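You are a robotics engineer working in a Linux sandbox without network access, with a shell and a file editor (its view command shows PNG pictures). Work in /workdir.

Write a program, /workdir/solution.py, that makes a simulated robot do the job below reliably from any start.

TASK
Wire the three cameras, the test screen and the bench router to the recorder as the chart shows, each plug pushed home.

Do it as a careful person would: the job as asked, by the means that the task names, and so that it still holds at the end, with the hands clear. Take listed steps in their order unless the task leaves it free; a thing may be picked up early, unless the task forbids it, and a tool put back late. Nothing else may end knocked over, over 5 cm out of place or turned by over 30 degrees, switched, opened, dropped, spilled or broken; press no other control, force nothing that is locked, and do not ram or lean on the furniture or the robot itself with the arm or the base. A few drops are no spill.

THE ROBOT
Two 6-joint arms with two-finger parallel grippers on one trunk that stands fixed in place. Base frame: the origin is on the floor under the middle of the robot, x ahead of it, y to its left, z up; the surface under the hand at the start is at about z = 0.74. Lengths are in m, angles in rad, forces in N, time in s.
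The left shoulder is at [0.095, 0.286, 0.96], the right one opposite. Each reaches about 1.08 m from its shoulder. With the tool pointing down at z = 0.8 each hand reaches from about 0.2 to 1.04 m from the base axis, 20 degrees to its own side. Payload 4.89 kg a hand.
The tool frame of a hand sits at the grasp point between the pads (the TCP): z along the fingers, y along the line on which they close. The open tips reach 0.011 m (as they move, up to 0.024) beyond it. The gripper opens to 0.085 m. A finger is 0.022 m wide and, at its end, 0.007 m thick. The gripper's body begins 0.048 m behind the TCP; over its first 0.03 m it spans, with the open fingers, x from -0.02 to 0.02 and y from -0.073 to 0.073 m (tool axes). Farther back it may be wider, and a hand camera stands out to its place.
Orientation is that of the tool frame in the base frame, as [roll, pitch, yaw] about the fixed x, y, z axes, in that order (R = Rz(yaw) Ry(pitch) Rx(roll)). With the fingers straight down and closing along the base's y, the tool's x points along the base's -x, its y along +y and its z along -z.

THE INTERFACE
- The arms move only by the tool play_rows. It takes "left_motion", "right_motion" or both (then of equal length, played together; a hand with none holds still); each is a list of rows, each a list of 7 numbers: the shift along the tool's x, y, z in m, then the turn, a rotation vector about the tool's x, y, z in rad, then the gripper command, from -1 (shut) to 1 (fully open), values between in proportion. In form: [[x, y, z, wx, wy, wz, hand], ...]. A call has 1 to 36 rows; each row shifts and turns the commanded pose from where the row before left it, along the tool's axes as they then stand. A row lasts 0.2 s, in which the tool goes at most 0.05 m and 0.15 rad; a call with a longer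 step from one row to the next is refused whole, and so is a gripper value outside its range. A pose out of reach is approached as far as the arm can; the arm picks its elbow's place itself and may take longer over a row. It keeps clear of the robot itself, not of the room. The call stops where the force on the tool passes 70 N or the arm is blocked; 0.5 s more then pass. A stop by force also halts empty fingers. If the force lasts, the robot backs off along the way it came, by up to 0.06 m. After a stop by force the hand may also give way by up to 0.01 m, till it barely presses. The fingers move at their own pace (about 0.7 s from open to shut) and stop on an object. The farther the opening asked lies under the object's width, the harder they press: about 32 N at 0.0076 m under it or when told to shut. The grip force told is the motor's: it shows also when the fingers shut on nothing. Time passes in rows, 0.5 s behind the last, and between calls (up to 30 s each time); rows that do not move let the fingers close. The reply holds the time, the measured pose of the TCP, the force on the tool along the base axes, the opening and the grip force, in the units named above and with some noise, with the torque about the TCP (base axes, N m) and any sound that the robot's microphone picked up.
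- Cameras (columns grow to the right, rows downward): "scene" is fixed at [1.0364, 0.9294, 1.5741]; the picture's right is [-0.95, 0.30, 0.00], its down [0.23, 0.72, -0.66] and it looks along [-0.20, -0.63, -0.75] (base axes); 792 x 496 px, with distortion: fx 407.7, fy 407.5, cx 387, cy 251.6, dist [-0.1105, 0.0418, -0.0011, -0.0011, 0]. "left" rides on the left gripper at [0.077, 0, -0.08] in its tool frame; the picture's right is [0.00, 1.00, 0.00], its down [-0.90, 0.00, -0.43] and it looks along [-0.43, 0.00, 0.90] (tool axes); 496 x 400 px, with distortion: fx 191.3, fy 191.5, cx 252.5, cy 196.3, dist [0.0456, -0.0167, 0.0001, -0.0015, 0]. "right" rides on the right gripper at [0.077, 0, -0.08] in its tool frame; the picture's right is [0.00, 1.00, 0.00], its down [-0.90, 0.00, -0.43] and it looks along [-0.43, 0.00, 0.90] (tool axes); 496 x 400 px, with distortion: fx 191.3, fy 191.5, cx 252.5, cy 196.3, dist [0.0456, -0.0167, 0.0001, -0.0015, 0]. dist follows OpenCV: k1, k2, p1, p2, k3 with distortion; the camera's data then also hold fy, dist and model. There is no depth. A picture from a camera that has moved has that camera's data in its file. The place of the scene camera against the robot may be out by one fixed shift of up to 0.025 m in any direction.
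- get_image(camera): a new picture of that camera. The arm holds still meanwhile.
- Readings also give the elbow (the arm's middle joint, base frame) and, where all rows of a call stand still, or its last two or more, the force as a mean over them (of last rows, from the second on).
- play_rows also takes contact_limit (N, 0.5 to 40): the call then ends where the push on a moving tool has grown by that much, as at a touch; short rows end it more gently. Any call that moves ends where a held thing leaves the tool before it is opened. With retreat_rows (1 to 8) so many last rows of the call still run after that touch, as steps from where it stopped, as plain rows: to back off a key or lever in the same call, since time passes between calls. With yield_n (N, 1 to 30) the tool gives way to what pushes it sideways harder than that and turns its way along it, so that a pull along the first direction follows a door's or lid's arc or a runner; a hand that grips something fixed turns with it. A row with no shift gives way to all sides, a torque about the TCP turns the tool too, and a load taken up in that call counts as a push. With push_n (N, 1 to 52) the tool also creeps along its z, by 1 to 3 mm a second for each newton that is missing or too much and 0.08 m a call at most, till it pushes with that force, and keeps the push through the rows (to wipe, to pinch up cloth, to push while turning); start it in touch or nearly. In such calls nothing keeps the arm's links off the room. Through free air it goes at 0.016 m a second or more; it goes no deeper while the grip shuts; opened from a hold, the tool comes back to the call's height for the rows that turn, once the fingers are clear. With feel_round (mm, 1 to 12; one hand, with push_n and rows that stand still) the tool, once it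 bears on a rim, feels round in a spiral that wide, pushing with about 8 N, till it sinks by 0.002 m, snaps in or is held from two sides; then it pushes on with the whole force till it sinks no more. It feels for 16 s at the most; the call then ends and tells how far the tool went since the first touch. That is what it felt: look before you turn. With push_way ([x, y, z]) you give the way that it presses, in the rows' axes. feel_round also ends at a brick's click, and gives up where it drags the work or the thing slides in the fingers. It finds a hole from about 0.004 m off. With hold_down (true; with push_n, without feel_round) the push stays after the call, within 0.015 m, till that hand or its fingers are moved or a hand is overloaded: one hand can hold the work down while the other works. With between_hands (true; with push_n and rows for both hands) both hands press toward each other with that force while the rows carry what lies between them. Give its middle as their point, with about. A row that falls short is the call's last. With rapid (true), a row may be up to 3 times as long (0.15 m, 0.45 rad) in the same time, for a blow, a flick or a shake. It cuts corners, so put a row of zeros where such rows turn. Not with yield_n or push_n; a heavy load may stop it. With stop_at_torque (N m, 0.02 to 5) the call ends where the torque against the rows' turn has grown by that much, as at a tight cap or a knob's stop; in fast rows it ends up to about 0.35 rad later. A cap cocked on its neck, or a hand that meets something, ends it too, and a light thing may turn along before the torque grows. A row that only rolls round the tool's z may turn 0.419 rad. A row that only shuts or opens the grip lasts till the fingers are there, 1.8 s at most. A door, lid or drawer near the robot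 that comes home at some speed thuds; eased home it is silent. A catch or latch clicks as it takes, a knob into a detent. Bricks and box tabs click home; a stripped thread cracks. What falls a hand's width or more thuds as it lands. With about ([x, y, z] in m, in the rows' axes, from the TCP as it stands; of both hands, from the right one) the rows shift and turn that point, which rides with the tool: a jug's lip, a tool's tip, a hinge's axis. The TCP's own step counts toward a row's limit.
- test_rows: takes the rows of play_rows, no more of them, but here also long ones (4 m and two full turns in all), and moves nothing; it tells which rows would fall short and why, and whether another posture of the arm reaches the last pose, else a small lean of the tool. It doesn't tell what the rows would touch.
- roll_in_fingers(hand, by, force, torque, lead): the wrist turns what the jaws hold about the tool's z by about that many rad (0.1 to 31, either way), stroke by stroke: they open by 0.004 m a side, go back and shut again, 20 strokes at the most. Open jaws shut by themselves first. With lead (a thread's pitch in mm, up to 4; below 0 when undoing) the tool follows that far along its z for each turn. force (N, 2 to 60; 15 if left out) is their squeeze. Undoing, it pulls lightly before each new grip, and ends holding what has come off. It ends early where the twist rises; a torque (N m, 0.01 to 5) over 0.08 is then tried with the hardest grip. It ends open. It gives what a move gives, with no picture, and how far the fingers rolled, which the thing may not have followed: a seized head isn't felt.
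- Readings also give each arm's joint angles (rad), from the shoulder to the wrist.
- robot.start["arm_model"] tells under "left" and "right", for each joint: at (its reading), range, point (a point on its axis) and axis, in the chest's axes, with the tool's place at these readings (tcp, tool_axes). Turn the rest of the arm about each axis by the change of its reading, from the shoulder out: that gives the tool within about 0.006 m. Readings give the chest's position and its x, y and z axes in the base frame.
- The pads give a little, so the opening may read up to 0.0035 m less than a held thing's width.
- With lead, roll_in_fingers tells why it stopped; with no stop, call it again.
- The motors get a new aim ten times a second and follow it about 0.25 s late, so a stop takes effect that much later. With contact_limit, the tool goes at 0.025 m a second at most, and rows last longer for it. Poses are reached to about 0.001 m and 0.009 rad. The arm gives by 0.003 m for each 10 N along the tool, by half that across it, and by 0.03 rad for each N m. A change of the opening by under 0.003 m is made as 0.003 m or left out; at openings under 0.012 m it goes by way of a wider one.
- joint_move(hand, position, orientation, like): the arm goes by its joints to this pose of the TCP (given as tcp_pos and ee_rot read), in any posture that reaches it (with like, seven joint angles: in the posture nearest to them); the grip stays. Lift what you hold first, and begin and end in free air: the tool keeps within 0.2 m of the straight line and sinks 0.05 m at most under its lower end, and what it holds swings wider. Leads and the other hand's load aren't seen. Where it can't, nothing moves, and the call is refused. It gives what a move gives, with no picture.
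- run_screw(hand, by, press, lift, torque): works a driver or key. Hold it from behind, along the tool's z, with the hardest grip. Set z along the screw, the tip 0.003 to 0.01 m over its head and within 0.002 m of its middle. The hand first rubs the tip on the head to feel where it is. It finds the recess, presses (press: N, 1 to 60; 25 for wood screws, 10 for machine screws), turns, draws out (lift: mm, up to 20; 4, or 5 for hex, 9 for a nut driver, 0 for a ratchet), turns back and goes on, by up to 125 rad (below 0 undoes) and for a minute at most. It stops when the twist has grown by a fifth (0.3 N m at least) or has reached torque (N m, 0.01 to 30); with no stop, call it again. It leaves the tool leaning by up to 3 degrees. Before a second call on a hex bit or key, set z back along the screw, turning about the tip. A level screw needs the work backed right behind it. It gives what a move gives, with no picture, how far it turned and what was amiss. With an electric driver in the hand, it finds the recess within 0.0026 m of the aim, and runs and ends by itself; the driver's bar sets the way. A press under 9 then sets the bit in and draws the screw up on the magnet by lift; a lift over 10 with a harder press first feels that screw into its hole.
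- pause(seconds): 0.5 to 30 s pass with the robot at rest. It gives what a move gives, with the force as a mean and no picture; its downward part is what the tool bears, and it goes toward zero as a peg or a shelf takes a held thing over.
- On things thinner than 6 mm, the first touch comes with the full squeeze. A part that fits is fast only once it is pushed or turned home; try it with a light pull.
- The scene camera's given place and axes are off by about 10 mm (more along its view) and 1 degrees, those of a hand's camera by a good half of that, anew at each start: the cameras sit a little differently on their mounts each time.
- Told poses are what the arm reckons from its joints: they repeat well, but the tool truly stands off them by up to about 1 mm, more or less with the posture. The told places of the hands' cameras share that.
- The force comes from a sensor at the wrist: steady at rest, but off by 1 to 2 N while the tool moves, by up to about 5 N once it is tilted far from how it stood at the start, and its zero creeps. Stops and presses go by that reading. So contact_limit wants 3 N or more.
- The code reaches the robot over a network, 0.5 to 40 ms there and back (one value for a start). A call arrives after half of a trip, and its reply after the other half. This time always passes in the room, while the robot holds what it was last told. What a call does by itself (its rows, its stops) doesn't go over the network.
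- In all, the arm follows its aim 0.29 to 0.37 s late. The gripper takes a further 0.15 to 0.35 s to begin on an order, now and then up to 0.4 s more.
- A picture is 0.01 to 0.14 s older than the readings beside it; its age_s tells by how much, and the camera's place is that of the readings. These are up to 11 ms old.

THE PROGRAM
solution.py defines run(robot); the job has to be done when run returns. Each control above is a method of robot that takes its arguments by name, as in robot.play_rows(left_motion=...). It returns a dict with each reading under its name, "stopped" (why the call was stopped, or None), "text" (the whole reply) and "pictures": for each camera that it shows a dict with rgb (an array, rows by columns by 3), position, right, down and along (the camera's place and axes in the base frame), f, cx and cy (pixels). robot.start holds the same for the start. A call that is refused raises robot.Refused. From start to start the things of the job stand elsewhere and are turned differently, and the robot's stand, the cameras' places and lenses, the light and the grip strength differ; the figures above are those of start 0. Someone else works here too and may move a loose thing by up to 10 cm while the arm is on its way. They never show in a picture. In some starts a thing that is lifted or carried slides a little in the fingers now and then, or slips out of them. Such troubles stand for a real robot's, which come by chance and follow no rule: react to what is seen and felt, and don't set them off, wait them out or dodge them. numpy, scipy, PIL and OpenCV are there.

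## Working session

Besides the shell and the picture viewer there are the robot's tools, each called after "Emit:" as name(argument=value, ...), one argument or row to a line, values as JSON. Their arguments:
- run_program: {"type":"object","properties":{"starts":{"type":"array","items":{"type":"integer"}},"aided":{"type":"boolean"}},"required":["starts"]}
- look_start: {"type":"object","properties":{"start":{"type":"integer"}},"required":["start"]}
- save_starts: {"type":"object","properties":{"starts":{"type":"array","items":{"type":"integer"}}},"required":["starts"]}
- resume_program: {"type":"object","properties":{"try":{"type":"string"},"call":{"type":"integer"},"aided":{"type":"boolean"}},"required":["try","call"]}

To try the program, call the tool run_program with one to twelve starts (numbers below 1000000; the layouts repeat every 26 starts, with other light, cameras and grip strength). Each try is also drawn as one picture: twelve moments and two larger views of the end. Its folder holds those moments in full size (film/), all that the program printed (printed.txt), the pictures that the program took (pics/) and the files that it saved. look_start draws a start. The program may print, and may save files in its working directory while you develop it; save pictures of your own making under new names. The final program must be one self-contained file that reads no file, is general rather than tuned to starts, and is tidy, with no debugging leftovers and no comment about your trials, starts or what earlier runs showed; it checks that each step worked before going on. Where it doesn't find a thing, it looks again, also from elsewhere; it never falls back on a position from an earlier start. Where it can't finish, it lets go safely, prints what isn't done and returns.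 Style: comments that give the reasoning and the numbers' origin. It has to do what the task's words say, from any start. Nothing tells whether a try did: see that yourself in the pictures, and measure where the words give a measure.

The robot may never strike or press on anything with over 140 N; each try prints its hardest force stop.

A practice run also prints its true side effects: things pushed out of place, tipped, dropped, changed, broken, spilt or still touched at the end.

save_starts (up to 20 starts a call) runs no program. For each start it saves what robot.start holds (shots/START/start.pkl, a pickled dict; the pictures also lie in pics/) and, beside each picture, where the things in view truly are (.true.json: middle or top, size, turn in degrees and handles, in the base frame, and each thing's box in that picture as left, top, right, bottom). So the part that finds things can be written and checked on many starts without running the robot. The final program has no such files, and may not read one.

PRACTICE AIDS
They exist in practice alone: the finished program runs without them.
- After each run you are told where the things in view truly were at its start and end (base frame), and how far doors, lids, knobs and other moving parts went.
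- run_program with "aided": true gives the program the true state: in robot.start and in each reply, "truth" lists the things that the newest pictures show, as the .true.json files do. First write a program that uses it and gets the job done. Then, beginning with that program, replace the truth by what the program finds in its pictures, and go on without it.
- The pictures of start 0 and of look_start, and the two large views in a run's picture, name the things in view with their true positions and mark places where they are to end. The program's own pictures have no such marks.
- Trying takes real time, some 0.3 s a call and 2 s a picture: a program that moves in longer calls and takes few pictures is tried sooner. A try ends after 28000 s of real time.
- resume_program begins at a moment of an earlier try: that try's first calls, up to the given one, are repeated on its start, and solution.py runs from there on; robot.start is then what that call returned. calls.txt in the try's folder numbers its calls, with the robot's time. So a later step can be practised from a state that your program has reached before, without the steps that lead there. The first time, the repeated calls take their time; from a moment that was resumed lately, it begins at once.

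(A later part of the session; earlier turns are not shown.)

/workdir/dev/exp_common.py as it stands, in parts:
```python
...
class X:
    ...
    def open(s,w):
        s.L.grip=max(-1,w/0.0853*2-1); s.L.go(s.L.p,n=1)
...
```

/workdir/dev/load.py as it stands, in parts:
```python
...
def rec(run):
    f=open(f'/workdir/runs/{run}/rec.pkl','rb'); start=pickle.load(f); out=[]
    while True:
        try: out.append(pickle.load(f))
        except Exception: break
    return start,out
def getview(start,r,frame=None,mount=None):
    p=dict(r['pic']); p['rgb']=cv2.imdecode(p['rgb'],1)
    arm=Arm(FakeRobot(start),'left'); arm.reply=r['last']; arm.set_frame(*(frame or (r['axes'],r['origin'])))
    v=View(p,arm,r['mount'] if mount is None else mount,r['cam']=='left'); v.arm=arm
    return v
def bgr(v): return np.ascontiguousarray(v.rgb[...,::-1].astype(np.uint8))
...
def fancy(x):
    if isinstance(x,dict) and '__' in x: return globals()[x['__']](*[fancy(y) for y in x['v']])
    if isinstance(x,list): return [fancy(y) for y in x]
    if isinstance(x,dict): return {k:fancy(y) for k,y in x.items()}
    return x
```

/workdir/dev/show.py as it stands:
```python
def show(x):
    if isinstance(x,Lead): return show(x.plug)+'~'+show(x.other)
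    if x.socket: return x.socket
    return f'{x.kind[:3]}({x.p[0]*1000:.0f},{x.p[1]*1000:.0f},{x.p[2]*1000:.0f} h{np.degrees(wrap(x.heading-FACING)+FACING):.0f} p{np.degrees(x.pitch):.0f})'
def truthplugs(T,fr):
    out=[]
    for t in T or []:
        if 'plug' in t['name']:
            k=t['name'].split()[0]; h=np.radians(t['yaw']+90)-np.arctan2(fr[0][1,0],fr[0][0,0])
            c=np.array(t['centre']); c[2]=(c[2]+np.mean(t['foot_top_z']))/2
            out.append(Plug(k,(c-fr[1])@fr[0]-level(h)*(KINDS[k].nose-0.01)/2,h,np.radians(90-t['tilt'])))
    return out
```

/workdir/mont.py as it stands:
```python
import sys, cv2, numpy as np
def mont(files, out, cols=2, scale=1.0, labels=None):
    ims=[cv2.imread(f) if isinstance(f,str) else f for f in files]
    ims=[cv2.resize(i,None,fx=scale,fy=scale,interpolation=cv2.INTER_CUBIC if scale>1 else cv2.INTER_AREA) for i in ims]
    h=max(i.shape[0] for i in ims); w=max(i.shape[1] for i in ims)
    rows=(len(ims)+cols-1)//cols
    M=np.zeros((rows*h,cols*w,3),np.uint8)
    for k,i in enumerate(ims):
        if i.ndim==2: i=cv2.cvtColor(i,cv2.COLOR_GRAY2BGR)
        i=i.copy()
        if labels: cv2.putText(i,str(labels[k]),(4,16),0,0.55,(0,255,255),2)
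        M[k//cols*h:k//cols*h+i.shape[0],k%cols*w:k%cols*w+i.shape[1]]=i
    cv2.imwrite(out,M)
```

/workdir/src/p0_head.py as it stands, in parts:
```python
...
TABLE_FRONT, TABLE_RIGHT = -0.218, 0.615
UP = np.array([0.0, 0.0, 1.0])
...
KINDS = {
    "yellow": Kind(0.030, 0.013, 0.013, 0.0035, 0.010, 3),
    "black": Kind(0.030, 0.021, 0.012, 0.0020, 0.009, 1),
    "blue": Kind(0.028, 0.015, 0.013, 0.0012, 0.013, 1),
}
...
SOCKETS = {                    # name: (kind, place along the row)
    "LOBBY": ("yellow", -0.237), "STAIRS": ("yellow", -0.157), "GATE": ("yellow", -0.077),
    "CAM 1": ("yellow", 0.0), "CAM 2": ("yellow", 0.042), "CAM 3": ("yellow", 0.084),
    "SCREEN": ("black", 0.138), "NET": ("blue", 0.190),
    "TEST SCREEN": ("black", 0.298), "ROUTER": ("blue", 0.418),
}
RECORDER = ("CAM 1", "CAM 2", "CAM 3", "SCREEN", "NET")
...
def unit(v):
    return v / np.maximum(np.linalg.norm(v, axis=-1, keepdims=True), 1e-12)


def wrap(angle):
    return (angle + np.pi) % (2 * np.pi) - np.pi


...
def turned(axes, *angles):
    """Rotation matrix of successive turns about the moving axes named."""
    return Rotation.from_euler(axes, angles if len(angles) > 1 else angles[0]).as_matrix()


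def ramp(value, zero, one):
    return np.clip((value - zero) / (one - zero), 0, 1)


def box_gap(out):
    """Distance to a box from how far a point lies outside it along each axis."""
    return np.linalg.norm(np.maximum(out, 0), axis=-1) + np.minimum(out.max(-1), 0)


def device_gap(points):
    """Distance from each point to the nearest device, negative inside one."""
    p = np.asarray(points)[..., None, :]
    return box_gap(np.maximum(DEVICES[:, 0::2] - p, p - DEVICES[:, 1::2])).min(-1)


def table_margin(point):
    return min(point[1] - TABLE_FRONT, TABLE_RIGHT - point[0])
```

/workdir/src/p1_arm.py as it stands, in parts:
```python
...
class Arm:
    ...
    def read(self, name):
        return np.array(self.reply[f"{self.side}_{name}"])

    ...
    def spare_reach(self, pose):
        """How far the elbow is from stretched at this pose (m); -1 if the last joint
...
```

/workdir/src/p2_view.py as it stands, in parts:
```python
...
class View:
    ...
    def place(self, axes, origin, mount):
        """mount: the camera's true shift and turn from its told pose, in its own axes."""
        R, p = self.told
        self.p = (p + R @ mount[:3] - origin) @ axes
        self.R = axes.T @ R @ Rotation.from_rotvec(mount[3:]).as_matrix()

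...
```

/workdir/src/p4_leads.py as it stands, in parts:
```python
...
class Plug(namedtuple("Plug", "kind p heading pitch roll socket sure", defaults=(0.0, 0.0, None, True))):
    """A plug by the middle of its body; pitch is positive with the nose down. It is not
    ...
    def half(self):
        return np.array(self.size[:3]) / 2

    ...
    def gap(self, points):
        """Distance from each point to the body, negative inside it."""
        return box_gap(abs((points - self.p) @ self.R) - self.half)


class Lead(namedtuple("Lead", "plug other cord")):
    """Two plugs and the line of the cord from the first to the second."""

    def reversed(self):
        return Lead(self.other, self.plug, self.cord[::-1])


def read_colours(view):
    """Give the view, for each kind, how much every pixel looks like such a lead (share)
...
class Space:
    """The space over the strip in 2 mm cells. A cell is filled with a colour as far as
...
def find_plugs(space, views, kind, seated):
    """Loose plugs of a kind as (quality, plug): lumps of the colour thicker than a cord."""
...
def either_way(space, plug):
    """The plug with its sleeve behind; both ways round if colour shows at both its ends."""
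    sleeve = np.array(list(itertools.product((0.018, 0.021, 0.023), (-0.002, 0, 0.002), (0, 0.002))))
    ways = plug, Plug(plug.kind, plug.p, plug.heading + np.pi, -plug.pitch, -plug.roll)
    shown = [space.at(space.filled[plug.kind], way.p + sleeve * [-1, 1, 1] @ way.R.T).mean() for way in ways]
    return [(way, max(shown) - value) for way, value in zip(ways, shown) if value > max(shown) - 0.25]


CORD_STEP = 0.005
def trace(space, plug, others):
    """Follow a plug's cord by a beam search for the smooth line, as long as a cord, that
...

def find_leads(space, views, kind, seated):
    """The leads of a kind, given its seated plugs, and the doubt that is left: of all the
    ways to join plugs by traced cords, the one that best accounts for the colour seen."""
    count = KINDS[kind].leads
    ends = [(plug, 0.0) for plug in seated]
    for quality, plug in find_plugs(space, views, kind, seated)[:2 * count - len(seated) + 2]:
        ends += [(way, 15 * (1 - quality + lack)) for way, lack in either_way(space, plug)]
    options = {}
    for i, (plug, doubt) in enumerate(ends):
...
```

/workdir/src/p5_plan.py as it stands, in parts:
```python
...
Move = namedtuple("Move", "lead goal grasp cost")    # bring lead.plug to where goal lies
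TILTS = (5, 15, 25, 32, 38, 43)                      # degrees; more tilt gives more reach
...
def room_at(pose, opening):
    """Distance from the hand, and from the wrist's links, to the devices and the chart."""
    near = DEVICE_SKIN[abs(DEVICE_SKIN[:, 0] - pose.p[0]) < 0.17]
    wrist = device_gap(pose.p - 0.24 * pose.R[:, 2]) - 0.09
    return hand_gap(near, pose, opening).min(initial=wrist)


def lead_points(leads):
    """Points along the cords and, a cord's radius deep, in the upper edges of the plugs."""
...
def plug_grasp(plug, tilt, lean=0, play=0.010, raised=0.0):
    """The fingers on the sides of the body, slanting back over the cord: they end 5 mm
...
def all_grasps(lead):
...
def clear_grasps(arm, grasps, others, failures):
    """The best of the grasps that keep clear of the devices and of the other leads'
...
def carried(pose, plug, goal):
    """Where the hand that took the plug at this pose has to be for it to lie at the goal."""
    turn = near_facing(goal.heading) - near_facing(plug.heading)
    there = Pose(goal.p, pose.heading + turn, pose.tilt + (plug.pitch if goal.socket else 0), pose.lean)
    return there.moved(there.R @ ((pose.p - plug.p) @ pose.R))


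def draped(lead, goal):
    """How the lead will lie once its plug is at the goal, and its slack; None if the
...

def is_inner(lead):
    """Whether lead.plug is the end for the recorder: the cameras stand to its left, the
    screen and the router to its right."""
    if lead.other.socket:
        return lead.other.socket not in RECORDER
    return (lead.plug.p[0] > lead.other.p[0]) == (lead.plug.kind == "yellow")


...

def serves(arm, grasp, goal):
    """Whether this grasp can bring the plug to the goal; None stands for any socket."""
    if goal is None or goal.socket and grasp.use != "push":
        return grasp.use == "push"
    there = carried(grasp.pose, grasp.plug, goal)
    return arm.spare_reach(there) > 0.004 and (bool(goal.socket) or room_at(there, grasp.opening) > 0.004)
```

View /workdir/v/a.png

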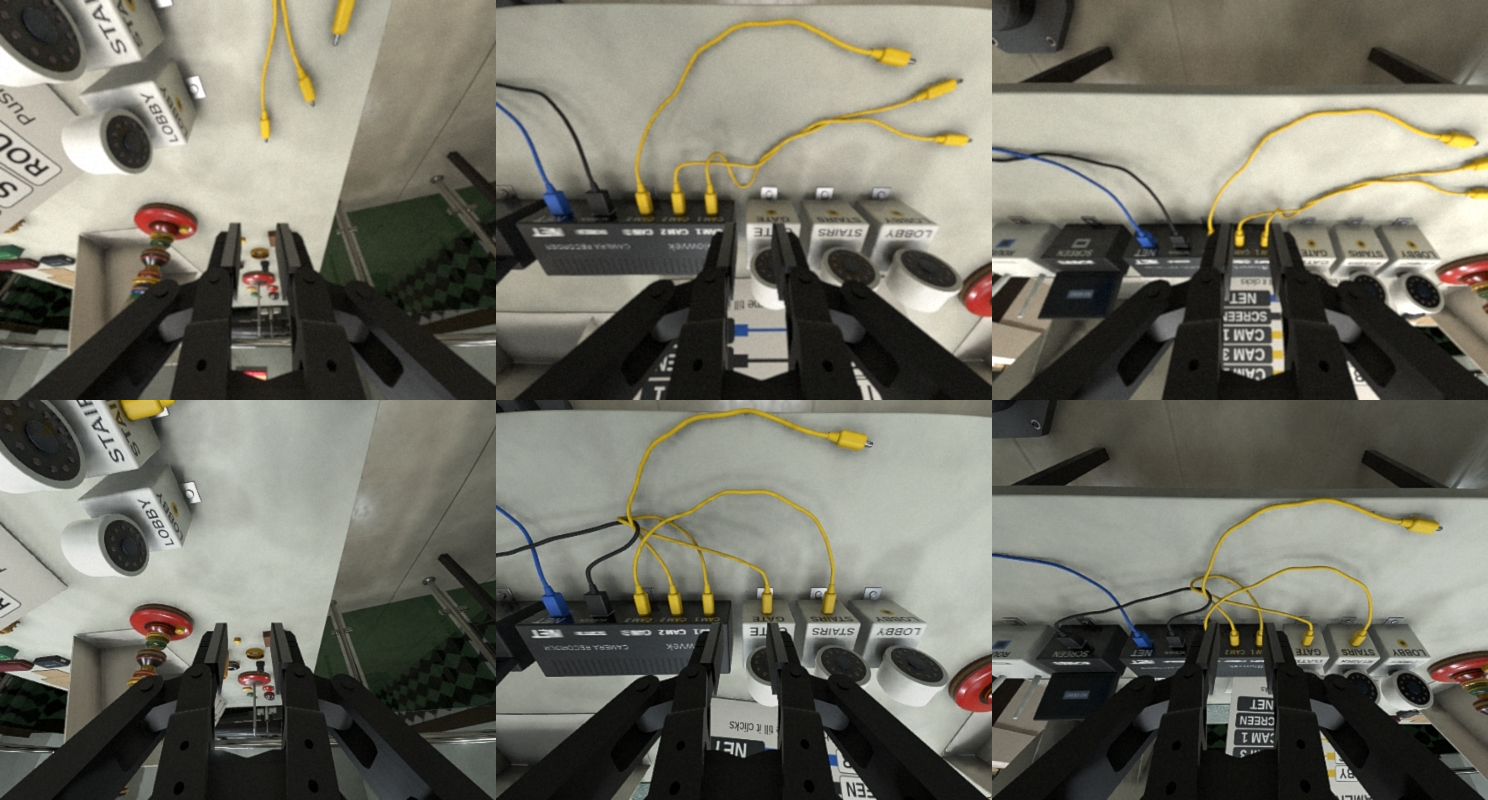

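```bash
cd /workdir && python - <<'E'
import re
s=open('src/p4_leads.py').read()
s=s.replace('''class Lead(namedtuple("Lead", "plug other cord")):
    """Two plugs and the line of the cord from the first to the second."""

    def reversed(self):
        return Lead(self.other, self.plug, self.cord[::-1])
''','''class Lead(namedtuple("Lead", "plug other cord doubt margin", defaults=(0.0, np.inf))):
    """Two plugs and the line of the cord from the first to the second. doubt tells how
    badly that fits the pictures, margin how much worse any other pairing would fit."""

    def reversed(self):
        return self._replace(plug=self.other, other=self.plug, cord=self.cord[::-1])
''')
s=s[:s.index('def find_leads(')]+'''def possible_leads(space, views, kind, seated):
    """Every way to join two plugs of a kind by a cord, by the numbers of those plugs."""
    ends = [(k, plug, 0.0) for k, plug in enumerate(seated)]
    loose = find_plugs(space, views, kind, seated)[:2 * KINDS[kind].leads - len(seated) + 2]
    for k, (quality, plug) in enumerate(loose, len(seated)):
        ends += [(k, way, 15 * (1 - quality + lack)) for way, lack in either_way(space, plug)]
    traces = [trace(space, plug, {j: other for j, (m, other, _) in enumerate(ends) if m != k})
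              for k, plug, _ in ends]
    found = []
    for (k, plug, doubt), traced in zip(ends, traces):
        cost, cord = traced[None]                # a plug must be at its end, though none showed
        way = unit(cord[-1] - cord[-3])
        hidden = Plug(kind, cord[-1] + 0.025 * way + 0.003 * UP, np.arctan2(way[1], way[0]), sure=False)
        found.append(({k}, Lead(plug, hidden, cord, cost + doubt + 30 + 60 * ramp(cord[-1, 2], 0.02, 0.04))))
        for j, (m, other, lack) in enumerate(ends):
            if j in traced:
                found.append(({k, m}, Lead(plug, other, traced[j][1], traced[j][0] + doubt + lack)))
            elif plug.socket and m > k:          # lost in a tangle: half a cord from each end
                halves = cord[:len(cord) // 2], traces[j][None][1][len(cord) // 2::-1]
                apart = np.linalg.norm(halves[0][-1] - halves[1][0])
                found.append(({k, m}, Lead(plug, other, np.vstack(halves), 70 + apart / CORD_STEP + doubt + lack)))
    return {frozenset(key): lead for key, lead in sorted(found, key=lambda item: -item[1].doubt)}


def find_leads(space, views, kind, seated):
    """The leads of a kind, given its seated plugs: of all the possible ones, the set that
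    best accounts for the colour seen. Where none makes up the number, one lead fewer."""
    options = possible_leads(space, views, kind, seated)
    cells = np.argwhere((space.filled[kind] > 0.75) & (space.seen[kind] == 2)) * space.CELL + space.CORNER
    cells = cells[device_gap(cells) > 0.012]
    covers = {key: (cKDTree(lead.cord).query(cells)[0] < 0.007) | (lead.plug.gap(cells) < 0.005)
              | (lead.other.gap(cells) < 0.005) for key, lead in options.items()}
    for count in range(KINDS[kind].leads, 0, -1):
        totals = {}
        for choice in itertools.combinations(options, count):
            used = frozenset().union(*choice)
            plugs = [plug for key in choice for plug in options[key][:2]]
            if (len(used) == sum(map(len, choice)) and used >= set(range(len(seated)))
                    and all(a.gap(b.p) > 0.002 for a, b in itertools.permutations(plugs, 2) if not b.sure)):
                # A 5 mm step of cord fills some 15 cells.
                left_over = (~np.any([covers[key] for key in choice], 0)).sum() / 15
                totals[choice] = left_over + sum(options[key].doubt for key in choice)
        if totals:
            best = min(totals, key=totals.get)
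            rivals = [[total for choice, total in totals.items()
                       if any(len(other) == 2 and len(other & key) == 1 for other in choice)] for key in best]
            return [options[key]._replace(margin=min(others, default=np.inf) - totals[best])
                    for key, others in zip(best, rivals)]
    return []


'''
open('src/p4_leads.py','w').write(s)
E
cat > dev/t_surveys.py <<'E'
import os; os.environ['OMP_NUM_THREADS']='1'; os.environ['OPENBLAS_NUM_THREADS']='1'
exec(open('/workdir/dev/load.py').read())
cv2.setNumThreads(1)
from multiprocessing import Pool
def surveys(run):
    start,R=rec(run); cur=[]; out=[]
    for r in R:
        if r.get('tag')=='survey': cur.append(r)
        elif r.get('note')=='survey': out.append((cur,r)); cur=[]
    return start,out
def one(arg):
    run,_,which=arg.partition(':'); start,S=surveys(run); out=[]
    for n in [int(a) for a in which.split(',') if a] or range(len(S)):
        C,r=S[n]; t=time.time(); views=[read_colours(getview(start,c)) for c in C]; sp=Space(views); seats=fancy(r['seats'])
        s=f'{run}:{n}'; leads=[]
        for kind in KINDS:
            L=find_leads(sp,views,kind,[seats[k] for k in r['seated'] if SOCKETS[k][0]==kind]); leads+=L
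            s+=f' | {kind[:3]} '+' '.join(f'{l.doubt:.0f}'+(f'+{l.margin:.0f}' if l.margin<60 else '') for l in L)
        out.append(s+' '+audit(leads,[c['truth'] for c in C],(r['axes'],r['origin']))+f' {time.time()-t:.0f}s')
    return '\n'.join(out)
if __name__=='__main__':
    with Pool(2) as p:
        for o in p.imap(one,sys.argv[1:]): print(o,flush=True)
E
cat >> dev/show.py <<'E'
def audit(leads,truths,fr):
    T=sum([truthplugs(t,fr) for t in truths],[]); s=''
    if not T: return s
    pairs=[truthplugs(t[i+1:i+3],fr) for t in truths if t for i in range(len(t)-2) if t[i]['name']=='yellow video lead' and t[i+1]['name']==t[i+2]['name']=='yellow video plug' and sum(x['name']=='yellow video lead' for x in t)==3]
    for l in leads:
        for p in l[:2]:
            tr=min((x for x in T if x.kind==p.kind),key=lambda x:np.linalg.norm(x.p-p.p),default=p)
            e=np.r_[(p.p-tr.p)*1000,np.degrees(wrap(p.heading-tr.heading))]
            s+=(' OFF '+show(p)+str(e.round()) if abs(e[:3]).max()>4 or abs(e[3])>10 else '')
        for a,b in pairs if l.plug.kind=='yellow' else []:
            hits=sum(np.linalg.norm(p.p-q.p)<0.008 for p in l[:2] for q in (a,b))
            if hits==1: s+=' MISPAIR '+show(l); break
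    return s
E
timeout 570 python dev/t_surveys.py 009_start1 009_start24:0,1,2,3,4,5,6,7,8,9,10,11,12,13,14,15 009_start16 009_start19 | cut -c5-200
```

```text
start1:0 | yel 14 11 9 | bla 6 | blu 13  8s
start1:1 | yel 15 15 9 | bla 6 | blu 12+29  8s
start1:2 | yel 18 14 9 | bla 7 | blu 13  7s
start1:3 | yel 17 12 11 | bla 7 | blu 15+18  OFF yel(-298,-115,10 h161 p9)[  0.  -3.   3. -14.] 7s
start1:4 | yel 18 12 10 | bla 8 | blu 13+23  OFF yel(-297,-114,14 h160 p4)[  0.  -2.   7. -15.] 7s
start1:5 | yel 18 12 9 | bla 8 | blu 13  OFF yel(-298,-115,10 h162 p11)[ -0.  -3.   3. -13.] 7s
start1:6 | yel 19 12 10 | bla 9 | blu 12+27  OFF yel(-298,-115,10 h161 p11)[ -0.  -3.   3. -14.] 7s
start1:7 | yel 17 10 11 | bla 8 | blu 14+20  OFF yel(-299,-115,9 h161 p10)[ -1.  -3.   3. -14.] 8s
start1:8 | yel 17 12 9 | bla 8 | blu 15+16  OFF yel(-298,-115,10 h160 p11)[ -0.  -3.   3. -15.] 8s
start1:9 | yel 16 15+31 10 | bla 9 | blu 15  OFF yel(-298,-115,10 h162 p10)[ -0.  -3.   3. -14.] 7s
start1:10 | yel 15 13 11 | bla 9 | blu 14+24  OFF yel(-298,-115,10 h161 p10)[ -1.  -3.   3. -14.] 7s
start1:11 | yel 13 13 10 | bla 9 | blu 14  8s
start1:12 | yel 14 11 10 | bla 9 | blu 14  8s
start1:13 | yel 13 10 10 | bla 11 | blu 10  8s
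start1:14 | yel 11 11 11 | bla 12 | blu 10  8s
start1:15 | yel 12 13 10 | bla 11 | blu 9  8s
start1:16 | yel 15 13 9 | bla 11 | blu 12  8s
start1:17 | yel 12 13 10 | bla 12 | blu 9  7s
start1:18 | yel 13+3 10 9+3 | bla 12 | blu 10  7s
start1:19 | yel 15+15 13+15 10 | bla 12 | blu 9  7s
start1:20 | yel 14 11 10 | bla 11 | blu 10  8s
start1:21 | yel 98+43 12+43 10 | bla 12 | blu 11  7s
start1:22 | yel 96+36 13+36 10 | bla 11 | blu 9  7s
start1:23 | yel 101+44 14+44 11 | bla 12 | blu 11  8s
start24:0 | yel 10 9 7 | bla 13 | blu 9+25  7s
start24:1 | yel 9 8 6 | bla 9 | blu 9+29  7s
start24:2 | yel 8 7 6 | bla 9 | blu 9+27  7s
start24:3 | yel 8 7 6 | bla 12 | blu 9+34  7s
start24:4 | yel 9 8 7 | bla 9 | blu 8+33  8s
start24:5 | yel 8 7 6 | bla 13 | blu 9+26  8s
start24:6 | yel 9 8 8 | bla 11 | blu 8+28  7s
start24:7 | yel 8 8 8 | bla 12 | blu 9+27  7s
start24:8 | yel 8 8 7 | bla 12 | blu 7  6s
start24:9 | yel 8 7 7 | bla 11 | blu 7  7s
start24:10 | yel 14 8 8 | bla 13 | blu 8  7s
start24:11 | yel 13 9 8 | bla 12 | blu 7  6s
start24:12 | yel 13 7 6 | bla 14 | blu 7  7s
start24:13 | yel 12+58 8 7+58 | bla 15 | blu 7  7s
start24:14 | yel 76 10+13 10+13 | bla 19 | blu 7+32  8s
start24:15 | yel 87+57 12+8 9+8 | bla 94 | blu 8  7s
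start16:0 | yel 8 6 7 | bla 13 | blu 11+20  8s
start16:1 | yel 8+42 7 6+42 | bla 11 | blu 10+19  8s
start16:2 | yel 8+45 7+45 6 | bla 13 | blu 9  7s
start16:3 | yel 8+33 7+33 7 | bla 11 | blu 10  7s
start16:4 | yel 7 7 7 | bla 13 | blu 9  7s
start16:5 | yel 7 7 6 | bla 12 | blu 9  7s
start16:6 | yel 8 6 6 | bla 12 | blu 10  7s
start16:7 | yel 7 7 7 | bla 10 | blu 8  7s
start16:8 | yel 8 8 6 | bla 9 | blu 9  8s
start16:9 | yel 9 7 7 | bla 11 | blu 9  8s
start16:10 | yel 7 8 6 | bla 13 | blu 8  7s
start16:11 | yel 8 8 7 | bla 8 | blu 8  8s
start16:12 | yel 8 8 8 | bla 8 | blu 10  7s
start16:13 | yel 10+53 8+53 8+53 | bla 8 | blu 9  7s
start16:14 | yel 8+34 8+34 8 | bla 8 | blu 8  7s
start16:15 | yel 10+55 9+55 8 | bla 9 | blu 9  7s
start16:16 | yel 9+53 9+53 8 | bla 10 | blu 9  7s
start16:17 | yel 9 9 8 | bla 10 | blu 9  6s
start19:0 | yel 11 9+22 7+22 | bla 13 | blu 9  7s
start19:1 | yel 8+27 8 8+27 | bla 12 | blu 9+26  8s
start19:2 | yel 9 8 8 | bla 12 | blu 10+31  8s
start19:3 | yel 9 8 8 | bla 12 | blu 8+28  8s
start19:4 | yel 9 9 8 | bla 14 | blu 7  8s
start19:5 | yel 9 9 8 | bla 11 | blu 8  8s
start19:6 | yel 9 9 9 | bla 11 | blu 7  7s
start19:7 | yel 9 9 8 | bla 11 | blu 8  7s
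start19:8 | yel 10 8 9 | bla 11 | blu 8  7s
start19:9 | yel 9 8 8 | bla 13 | blu 7  7s
start19:10 | yel 9+46 9+46 8 | bla 11 | blu 7  7s
start19:11 | yel 9+42 9 8+42 | bla 12 | blu 7  7s
start19:12 | yel 9 9 8 | bla 12 | blu 7  7s
start19:13 | yel 10+56 10+56 8 | bla 11 | blu 10  7s
start19:14 | yel 9+58 9+58 8 | bla 10 | blu 8  8s
```

```bash
cd /workdir && cat dev/t_plan.py && cat dev/t_drape.py && ls runs
```

```text
exec(open('dev/load.py').read())
import os
pairs = [("LOBBY", "CAM 2"), ("STAIRS", "CAM 3"), ("GATE", "CAM 1"), ("TEST SCREEN", "SCREEN"), ("ROUTER", "NET")]
chart = dict(pairs + [pair[::-1] for pair in pairs])
seats={n:Plug(k,np.array([x,-KINDS[k].length/2,0.04]),FACING,socket=n) for n,(k,x) in SOCKETS.items()}
for s in sys.argv[1:]:
    run=f'006_start{s}'; start,R=rec(run); fr,mount=calframe(run)
    arm=getview(start,R[2],fr,mount).arm
    f=f'runs/{run}/leads.pkl'
    if not os.path.exists(f):
        views=[read_colours(getview(start,r,fr,mount)) for r in R[2:8]]; sp=Space(views)
        pickle.dump(sum([find_leads(sp,views,k,[])[0][2] for k in KINDS],[]),open(f,'wb'))
    leads=pickle.load(open(f,'rb')); out=[]; t=time.time()
    for n in range(25):
        if not loose_ends(leads): break
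        move=plan(arm,leads,seats,chart,[])
        if not move: out.append('STUCK'); break
        g=move.grasp; rest=[l for l in leads if all(p is not move.lead.plug for p in l[:2])]
        out.append(f'{show(move.lead.plug).split(" ")[0]}>{show(move.goal).split(",6")[0]} {move.cost:.1f}'+(f' {g.use} {g.cost:.1f}' if g.use!='push' else ''))
        leads=rest+[draped(move.lead,move.goal)[0]]
    print(s,n,round(time.time()-t),' | '.join(out))
exec(open('/workdir/dev/load.py').read())
D=[]
for run in sys.argv[1:]:
    run=run.replace('runs/',''); start,R=rec(run); N=[r for r in R if r.get('note') in('move','survey')]
    for a,b in zip(N,N[1:]):
        if a['note']=='move' and b['note']=='survey':
            m=fancy(a['move']); ends=[e for l in fancy(b['leads']) for e in (l,l.reversed()) if e.plug.kind==m.goal.kind and np.linalg.norm(e.plug.p-m.goal.p)<0.015]
            if ends and not m.lead.other.socket:
                e=ends[0]; D.append((m,e)); p=draped(m.lead,m.goal)[0]
                print(show(m.lead),'>',show(m.goal),'| real',show(e.other),'pred',show(p.other),round(1000*np.linalg.norm(e.other.tail-m.goal.along(-0.06))))
003_start0
004_start0
004_start7
005_start0
006_start0
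006_start1
006_start10
006_start13
006_start14
006_start16
006_start19
006_start24
006_start25
006_start4
006_start5
006_start8
007_start0
007_start1
007_start16
007_start19
008_start16
008_start24
009_start1
009_start16
009_start19
009_start24
010_start1
```

```bash
cd /workdir && cp -r src /tmp/src_009 && python - <<'E'
s=open('src/p5_plan.py').read()
s=s[:s.index('def is_inner(')]+'''def serves(arm, grasp, goal):
    """Whether this grasp can bring the plug to the goal."""
    if goal.socket and grasp.use != "push":
        return False
    there = carried(grasp.pose, grasp.plug, goal)
    return arm.spare_reach(there) > 0.004 and (bool(goal.socket) or room_at(there, grasp.opening) > 0.004)


def side_of(kind):
    """The cameras stand to the recorder's left, the screen and the router to its right."""
    return -1 if kind == "yellow" else 1


def is_inner(lead):
    """Whether lead.plug is the end for the recorder."""
    if lead.other.socket:
        return lead.other.socket not in RECORDER
    return side_of(lead.plug.kind) * (lead.other.p[0] - lead.plug.p[0]) > 0


def loose_ends(leads):
    """Each loose plug as its lead, with that plug first."""
    return [end for lead in leads for end in (lead, lead.reversed()) if end.plug.socket is None]


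def fixed_points(lead):
    """Those of the lead's points that no later move can take out of the way: all of them
    once both ends are in, else the 0.14 m that stand out from the socket."""
    points, seated = lead_points([lead]), [plug for plug in lead[:2] if plug.socket]
    if len(seated) == 1:
        return points[np.linalg.norm(points - seated[0].tip, axis=1) < 0.14]
    return points if seated else points[:0]


def burial(plug, points, margin):
    """About how many extra moves it takes because these points lie in the way of a plug.
    The higher a point, the wider and the farther back is the hand that has to pass it."""
    points = points[abs(points - plug.p).max(1) < 0.12]
    if not len(points):
        return 0.0
    (x, y, _), z = ((points - plug.p) @ turned("Z", plug.heading)).T, points[:, 2]
    beside = box_gap(np.c_[abs(x + 0.006 + 0.4 * z) - 0.016 - 0.3 * z,
                           abs(y) - plug.half[1] - 0.6 * np.maximum(z - 0.02, 0)]).min()
    return 1.3 * ramp(beside, 0.02 + margin, 0.012) + 1.2 * ramp(beside, 0.004 + margin, -0.002)


def hooks(end, other):
    """The x of those of the other lead's seated plugs under whose raised cords this lead
    has gone past its own socket. Carried back over one, it would wind itself round it."""
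    sense = side_of(end.plug.kind) * (-1 if is_inner(end) else 1)
    low = end.cord[(end.cord[:, 1] > -0.13) & (end.cord[:, 2] < 0.02)]
    return [plug.p[0] for plug in other[:2] if plug.socket and plug.kind != end.plug.kind and is_inner(end)
            and sense * (end.plug.p[0] - plug.p[0]) > 0 and (abs(low[:, 0] - plug.p[0]) < 0.006).any()
            and all(sense * (plug.p[0] - SOCKETS[name][1]) > 0 for name in RECORDER if SOCKETS[name][0] == end.plug.kind)]


def resting_places(lead):
    """Places to lay lead.plug down, along the row and clear of devices and table edge."""
    plug = lead.plug
    sense = side_of(plug.kind) * (-1 if is_inner(lead) else 1)
    for dx, y in itertools.product((-0.08, -0.04, 0, 0.04, 0.08, 0.13, 0.18, 0.24), (-0.085, -0.113, -0.141, -0.17)):
        spot = np.array([min(plug.p[0] + sense * dx, TABLE_RIGHT - 0.05), y, plug.half[2]])
        if np.linalg.norm(spot - plug.p) > 0.025:
            yield Plug(plug.kind, spot, np.pi * (sense < 0))


class Planner:
    """Picks the next move: a plug into a socket, or to a freer place. Costs are counted
    in moves: those that a move adds, less those that it spares later on."""

    def __init__(self, arm, leads, seats, chart):
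        self.arm, self.leads, self.seats, self.chart = arm, leads, seats, chart
        self.free = set(SOCKETS) - {plug.socket for lead in leads for plug in lead[:2]}

    def waiting(self, side):
        return sum(side_of(SOCKETS[name][0]) == side for name in self.free.intersection(RECORDER))

    def urgency(self, end):
        """A device's end can wait: plugging in the recorder's ends will drag it elsewhere."""
        return 0.3 if not is_inner(end) and self.waiting(side_of(end.plug.kind)) else 1.0

    def sockets_for(self, end):
        """The seats that the plug may go to, each with a cost for being out of turn. The
        recorder's sockets come first, from its two ends toward its middle; then the devices
        from the recorder outward. So no cord has to double back round a seated one."""
        kind, side = end.plug.kind, side_of(end.plug.kind)
        if end.other.socket:
            names = {self.chart[end.other.socket]}
        else:
            names = {name for name in RECORDER if SOCKETS[name][0] == kind and is_inner(end)}
        options = []
        for name in sorted(names & self.free):
            inner = name in RECORDER
            passed = sum((other in RECORDER) == inner and side_of(SOCKETS[other][0]) == side
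                         and (SOCKETS[other][1] - SOCKETS[name][1]) * (side if inner else -side) > 0 for other in self.free)
            cost = passed * (0.3 if name == "SCREEN" else 6.0)
            if not inner:
                cost += 3.0 * self.waiting(side) + 0.5 * self.waiting(-side) + 20 * self.mix_up(end)
            options.append((self.seats[name], cost))
        return options

    def mix_up(self, end):
        """The risk, 0 to 1, that the plug belongs to another cord of the same colour."""
        alike = sum(other.plug.kind == "yellow" for other in loose_ends(self.leads))
        return ramp(end.margin, 16, 8) if end.plug.kind == "yellow" and alike > 1 else 0.0

    def own_trouble(self, end):
        """About how many extra moves it takes because of where this loose plug lies."""
        plug = end.plug
        x, y, _ = plug.p
        # The open hand needs 60 mm beside a plug, and its back more.
        needed = 0.06 * abs(np.cos(plug.heading)) - 0.07 * np.sin(plug.heading)
        trouble = self.urgency(end) * (1.3 * ramp(-y - needed, 0.015, -0.005) + 3 * self.mix_up(end))
        trouble += 2.0 * ramp(-y, 0.035, 0.02) + 1.5 * ramp(table_margin(plug.p), 0.03, 0.0)
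        trouble += 2.0 * ramp(self.arm.spare_reach(plug_grasp(plug, 38).pose), 0.02, 0.0)
        if is_inner(end):                        # its cord would lie under the other side's leads
            trouble += 25 * max(x - 0.14 if plug.kind == "yellow" else 0.085 - x, 0)
        return trouble

    def hindrance(self, ends, lead, margin):
        """About how many extra moves the lead causes for these loose ends of other leads."""
        points, fixed = lead_points([lead]), fixed_points(lead)
        return sum(self.urgency(end) * burial(end.plug, points, margin) + 1.5 * burial(end.plug, fixed, margin)
                   + 2.5 * len(hooks(end, lead)) for end in ends)

    def trouble(self, lead, others, margin):
        """The extra moves that this lead needs, and causes for the others."""
        own = loose_ends([lead])
        return (sum(map(self.own_trouble, own)) + self.hindrance(loose_ends(others), lead, margin)
                + sum(self.hindrance(own, other, margin) for other in others))

    def best_move(self, failures, shifted):
        """The best move, or None. failures are the grasps that have failed, shifted the
        places where plugs have been laid since one last went in."""
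        best = Move(None, None, None, np.inf)
        for lead in self.leads:
            others = [other for other in self.leads if other is not lead]
            for end in loose_ends([lead]):
                best = self.improve(best, end, others, failures, shifted)
        return best if best.lead else None

    def improve(self, best, end, others, failures, shifted):
        """The best move of this loose plug, if that is better than the best so far."""
        arm, plug, points = self.arm, end.plug, lead_points(others)
        grasps = clear_grasps(arm, all_grasps(end), points, failures)
        sockets = self.sockets_for(end)
        again = sum(place.kind == plug.kind and np.linalg.norm(place.p - plug.p) < 0.06 for place in shifted)
        places = [(goal, 2.0 + again + np.linalg.norm(goal.p - plug.p)) for goal in resting_places(end)]

        def unready(options):
            return self.urgency(end) * all(grasp.use != "push" or grasp.cost > 2 for grasp in options)

        before = self.trouble(end, others, 0.004) + unready(grasps)
        for goal, cost in sockets + places:
            after, slack = draped(end, goal)
            if not after or table_margin(after.other.p) < min(table_margin(end.other.p), 0.015) - 0.002:
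                continue
            change = self.trouble(after, others, 0.006 + 0.1 * slack) - before
            # Much slack throws the cord about, unless both its ends are fast.
            cost += 0 if goal.socket and end.other.socket else 4 * ramp(slack, 0.05, 0.25)
            cost += 8 * sum((goal.p[0] - x) * (plug.p[0] - x) < 0 for other in others for x in hooks(end, other))
            grasp = cost + change < best.cost and next((g for g in grasps if serves(arm, g, goal)), None)
            if not grasp:
                continue
            if not goal.socket:
                change += unready(clear_grasps(arm, [plug_grasp(goal, tilt) for tilt in TILTS], points, []))
                cost += 6.0 * ramp(change, -0.7, -0.3)       # a shift that frees nothing comes last
            best = min(best, Move(end, goal, grasp, cost + change + grasp.cost), key=lambda move: move.cost)
        return best


'''
open('src/p5_plan.py','w').write(s)
E
cat > dev/t_plan.py <<'E'
import os; os.environ['OMP_NUM_THREADS']='1'; os.environ['OPENBLAS_NUM_THREADS']='1'
exec(open('dev/load.py').read())
from multiprocessing import Pool
pairs = [("LOBBY", "CAM 2"), ("STAIRS", "CAM 3"), ("GATE", "CAM 1"), ("TEST SCREEN", "SCREEN"), ("ROUTER", "NET")]
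chart = dict(pairs + [pair[::-1] for pair in pairs])
def one(arg):
    run,_,n0=arg.partition(':'); start,R=rec(run)
    S=[r for r in R if r.get('note')=='survey'][int(n0 or 0)]; seats=fancy(S['seats']); leads=fancy(S['leads'])
    arm=getview(start,[r for r in R if r.get('tag')=='survey'][0]).arm
    out=[]; t=time.time(); shifted=[]
    for n in range(25):
        if not loose_ends(leads): break
        move=Planner(arm,leads,seats,chart).best_move([],shifted)
        if not move: out.append('STUCK'); break
        g=move.grasp; rest=[l for l in leads if all(p is not move.lead.plug for p in l[:2])]
        out.append(f'{show(move.lead.plug).rsplit(",",1)[0]}>{show(move.goal).split(",6")[0]} {move.cost:.1f}'+(f' {g.use} {g.cost:.1f}' if g.use!='push' else ''))
        leads=rest+[draped(move.lead,move.goal)[0]]; shifted=[] if move.goal.socket else shifted+[move.goal]
    return f'{arg} {n} moves {round(time.time()-t)}s '+' | '.join(out)
if __name__=='__main__':
    with Pool(2) as p:
        for o in p.imap(one,sys.argv[1:]): print(o,flush=True)
E
python dev/t_plan.py 009_start1 009_start24 009_start16 009_start19 007_start0 009_start1:2 009_start24:2 009_start24:3
```

```text
009_start1 13 moves 10s yel(188,-36>yel(108,-113 -2.6 shift 0.7 | bla(173,-88>SCREEN 0.6 | blu(152,-151>NET 0.0 | yel(61,-38>yel(101,-170 1.4 shift 0.7 | yel(101,-170>CAM 1 0.4 | yel(24,-144>CAM 2 -0.4 | yel(108,-113>CAM 3 -0.0 | bla(461,-102>TEST SCREEN 0.0 | blu(508,-177>ROUTER 0.0 | yel(-317,-77>GATE 0.0 | yel(-225,-51>yel(-265,-85 0.3 shift 0.2 | yel(-265,-85>STAIRS 0.0 | yel(-282,-161>LOBBY 0.0
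009_start24 16 moves 15s yel(321,-70>yel(241,-85 -1.8 shift 0.1 | yel(-149,-31>yel(-279,-85 -0.5 shift 0.7 | blu(129,-154>NET 0.0 | bla(64,-44>bla(104,-141 0.1 shift 0.8 | yel(-27,-146>yel(13,-170 0.1 | yel(26,-107>CAM 1 -0.3 | yel(116,-85>CAM 2 0.1 | bla(104,-141>SCREEN 0.1 | bla(446,-41>bla(486,-85 0.3 shift 0.5 | bla(486,-85>TEST SCREEN 0.5 | blu(515,-145>ROUTER 0.5 | yel(13,-170>CAM 3 0.9 | yel(-277,-85>yel(-237,-170 -0.0 shift 0.7 | yel(-325,-156>GATE -0.5 | yel(-237,-104>STAIRS 0.0 | yel(-237,-170>LOBBY 0.0
009_start16 13 moves 12s yel(-123,-21>yel(-253,-113 -2.4 shift 1.0 | blu(170,-169>NET 0.0 | bla(32,-36>bla(112,-170 0.9 cord 2.1 | yel(38,-161>CAM 1 0.0 | yel(107,-116>CAM 2 0.0 | yel(139,-72>CAM 3 0.0 | bla(112,-170>SCREEN -0.3 | bla(443,-23>bla(483,-85 -0.5 cord 1.3 | yel(-320,-173>GATE 0.0 | yel(-239,-112>STAIRS 0.0 | yel(-267,-53>LOBBY -0.3 | bla(483,-85>TEST SCREEN 0.0 | blu(508,-175>ROUTER 0.0
009_start19 13 moves 10s yel(201,-43>yel(121,-85 -5.5 shift 0.9 | yel(15,-185>CAM 1 -0.1 | blu(154,-156>NET 0.0 | yel(34,-144>CAM 2 0.3 | bla(95,-29>bla(95,-141 1.0 cord 2.1 | yel(121,-85>CAM 3 0.7 | yel(-326,-130>GATE -0.1 | bla(95,-141>SCREEN 0.0 | bla(456,-82>TEST SCREEN 0.0 | blu(516,-147>ROUTER 0.0 | yel(-224,-44>yel(-264,-85 0.0 shift 0.2 | yel(-264,-85>STAIRS 0.0 | yel(-281,-163>LOBBY 0.0
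007_start0 11 moves 9s yel(-49,-86>yel(-289,-85 -4.5 shift 1.3 | yel(16,-129>CAM 1 -2.1 | yel(106,-75>CAM 2 0.4 | yel(138,-134>CAM 3 0.1 | yel(-324,-112>GATE 0.2 | bla(166,-84>SCREEN 0.3 | blu(137,-180>NET -0.0 | yel(-226,-57>STAIRS -0.3 | bla(461,-97>TEST SCREEN 0.0 | blu(506,-182>ROUTER 0.0 | yel(-276,-85>LOBBY 0.4
009_start1:2 12 moves 10s yel(-297,-111>yel(-297,-85 -0.2 shift 0.5 | bla(173,-88>SCREEN 0.7 | blu(151,-151>NET 0.0 | yel(-18,-86>CAM 1 0.9 | bla(461,-102>TEST SCREEN 1.0 | blu(508,-177>ROUTER 1.0 | yel(-314,-93>yel(-354,-113 1.8 cord 1.2 | yel(24,-144>CAM 2 2.4 | yel(95,-103>CAM 3 -2.1 | yel(-354,-113>GATE -0.3 | yel(-235,-84>STAIRS 0.0 | yel(-281,-162>LOBBY 0.0
009_start24:2 13 moves 10s yel(-366,-166>yel(-326,-141 -1.0 | yel(-108,-169>yel(-238,-170 -0.4 | blu(129,-154>NET 0.0 | bla(63,-44>bla(103,-170 -0.1 shift 0.6 | yel(67,-103>CAM 2 0.5 | yel(151,-106>CAM 3 -0.1 | yel(-332,-104>GATE -1.5 | bla(103,-170>SCREEN 0.1 | yel(-236,-170>STAIRS -0.1 | yel(-285,-137>LOBBY 0.0 | bla(446,-42>bla(486,-85 0.3 shift 0.4 | bla(486,-85>TEST SCREEN 0.0 | blu(515,-145>ROUTER 0.0
009_start24:3 12 moves 10s bla(217,-52>bla(457,-85 -3.6 | yel(26,-107>yel(26,-141 -2.2 | bla(62,-91>SCREEN 1.9 | yel(-117,-171>yel(-297,-85 -1.4 | blu(129,-154>NET 0.0 | bla(457,-85>TEST SCREEN 1.4 | blu(515,-145>ROUTER 1.0 | yel(26,-141>CAM 2 1.9 | yel(99,-100>CAM 3 -1.9 | yel(-331,-105>GATE -0.5 | yel(-235,-84>STAIRS 0.0 | yel(-284,-151>LOBBY 0.0
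```

```bash
cd /workdir
grep -A7 UNPLUG runs/010_start1/log.txt | cut -c1-90; cat > /tmp/v.py <<'E'
exec(open('/workdir/dev/load.py').read())
ims=[]
for run in ('009_start1','009_start24','007_start0'):
    start,R=rec(run); v=getview(start,R[1]); ims.append(bgr(v)[::-1,::-1])
    for r in R:
        t=[x for x in r.get('truth') or [] if 'chart' in x['name']]
        if t: print(t[0], (np.array(t[0]['centre'])-R[-1]['origin'])@R[-1]['axes']); break
mont(ims,'/workdir/v/a.png',3)
import glob
for f in sorted(glob.glob('shots/*/pics/*scene*.true.json')):
    J=json.load(open(f)); J=J if isinstance(J,list) else J.get('things',J)
    print([(x['centre'],x['yaw']) for x in J if 'chart' in x['name']],end=' ')
E
python /tmp/v.py | cut -c1-1800
```

```text
UNPLUG CAM 2
      83 619  p [ 43.  -26.2  61.3] F [-0.3  0.3  0. ] w 12.9 37.9 
      84 620  p [ 43.  -26.5  61.1] F [-2.1  8.6 -0.1] w 12.9 37.7 
      85 621  p [ 43.  -29.3  61.1] F [ 0.7  9.2 -0.4] w 12.9 38.4 
      86 622  p [ 42.7 -35.5  61.3] F [-0.4  1.  -0.6] w 12.9 38.5 ['heard: pop']
      87 623  p [ 42.7 -37.8  61.1] F [-0.7  0.7 -0.8] w 12.9 37.8 
      88 624  p [ 43.  -41.1  61.2] F [-0.8  0.6 -0.3] w 12.9 37.5 
      89 624  p [ 42.1 -44.   61.3] F [-0.6  0.7 -0.4] w 12.9 37.9 
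--
UNPLUG SCREEN
      205 734  p [139.3 -26.3  61.4] F [-1.3 -0.8 -0.1] w 21.3 38.3 
      206 734  p [139.3 -26.5  61.2] F [-2.5  9.  -0.3] w 21.3 37.8 
      207 735  p [139.5 -28.   61.1] F [-3.5 15.1 -0.5] w 21.3 38.2 
      208 736  p [139.3 -35.   61.2] F [-0.4 -0.7 -0.6] w 21.3 38.6 ['heard: pop']
      209 737  p [139.3 -38.1  61.1] F [-0.5  0.5 -0.6] w 21.3 38.0 
      210 738  p [139.8 -41.3  61.2] F [-0.4  0.6 -0.4] w 21.3 37.4 
      211 739  p [139.6 -45.   61.6] F [-0.5  0.8 -0.6] w 21.3 37.6 
{'name': 'wiring chart', 'centre': [1.069, 0.25, 0.873], 'size': [0.42, 0.193, 0.265], 'yaw': -133.0, 'tilt': 0, 'foot_top_z': [0.74, 1.005]} [-0.0938  0.2539  0.133 ]
{'name': 'wiring chart', 'centre': [1.194, 0.185, 0.873], 'size': [0.42, 0.193, 0.265], 'yaw': -145.0, 'tilt': 0, 'foot_top_z': [0.74, 1.005]} [-0.1371  0.3381  0.1325]
{'name': 'wiring chart', 'centre': [1.171, 0.157, 0.873], 'size': [0.42, 0.193, 0.265], 'yaw': -141.0, 'tilt': 0, 'foot_top_z': [0.74, 1.005]} [-0.1024  0.2928  0.1329]
[] [] [] [] [] [] [] [] [] [] [] [] [] [] [] [] [] [] [] [] [] [] [] [] [] [] 
```

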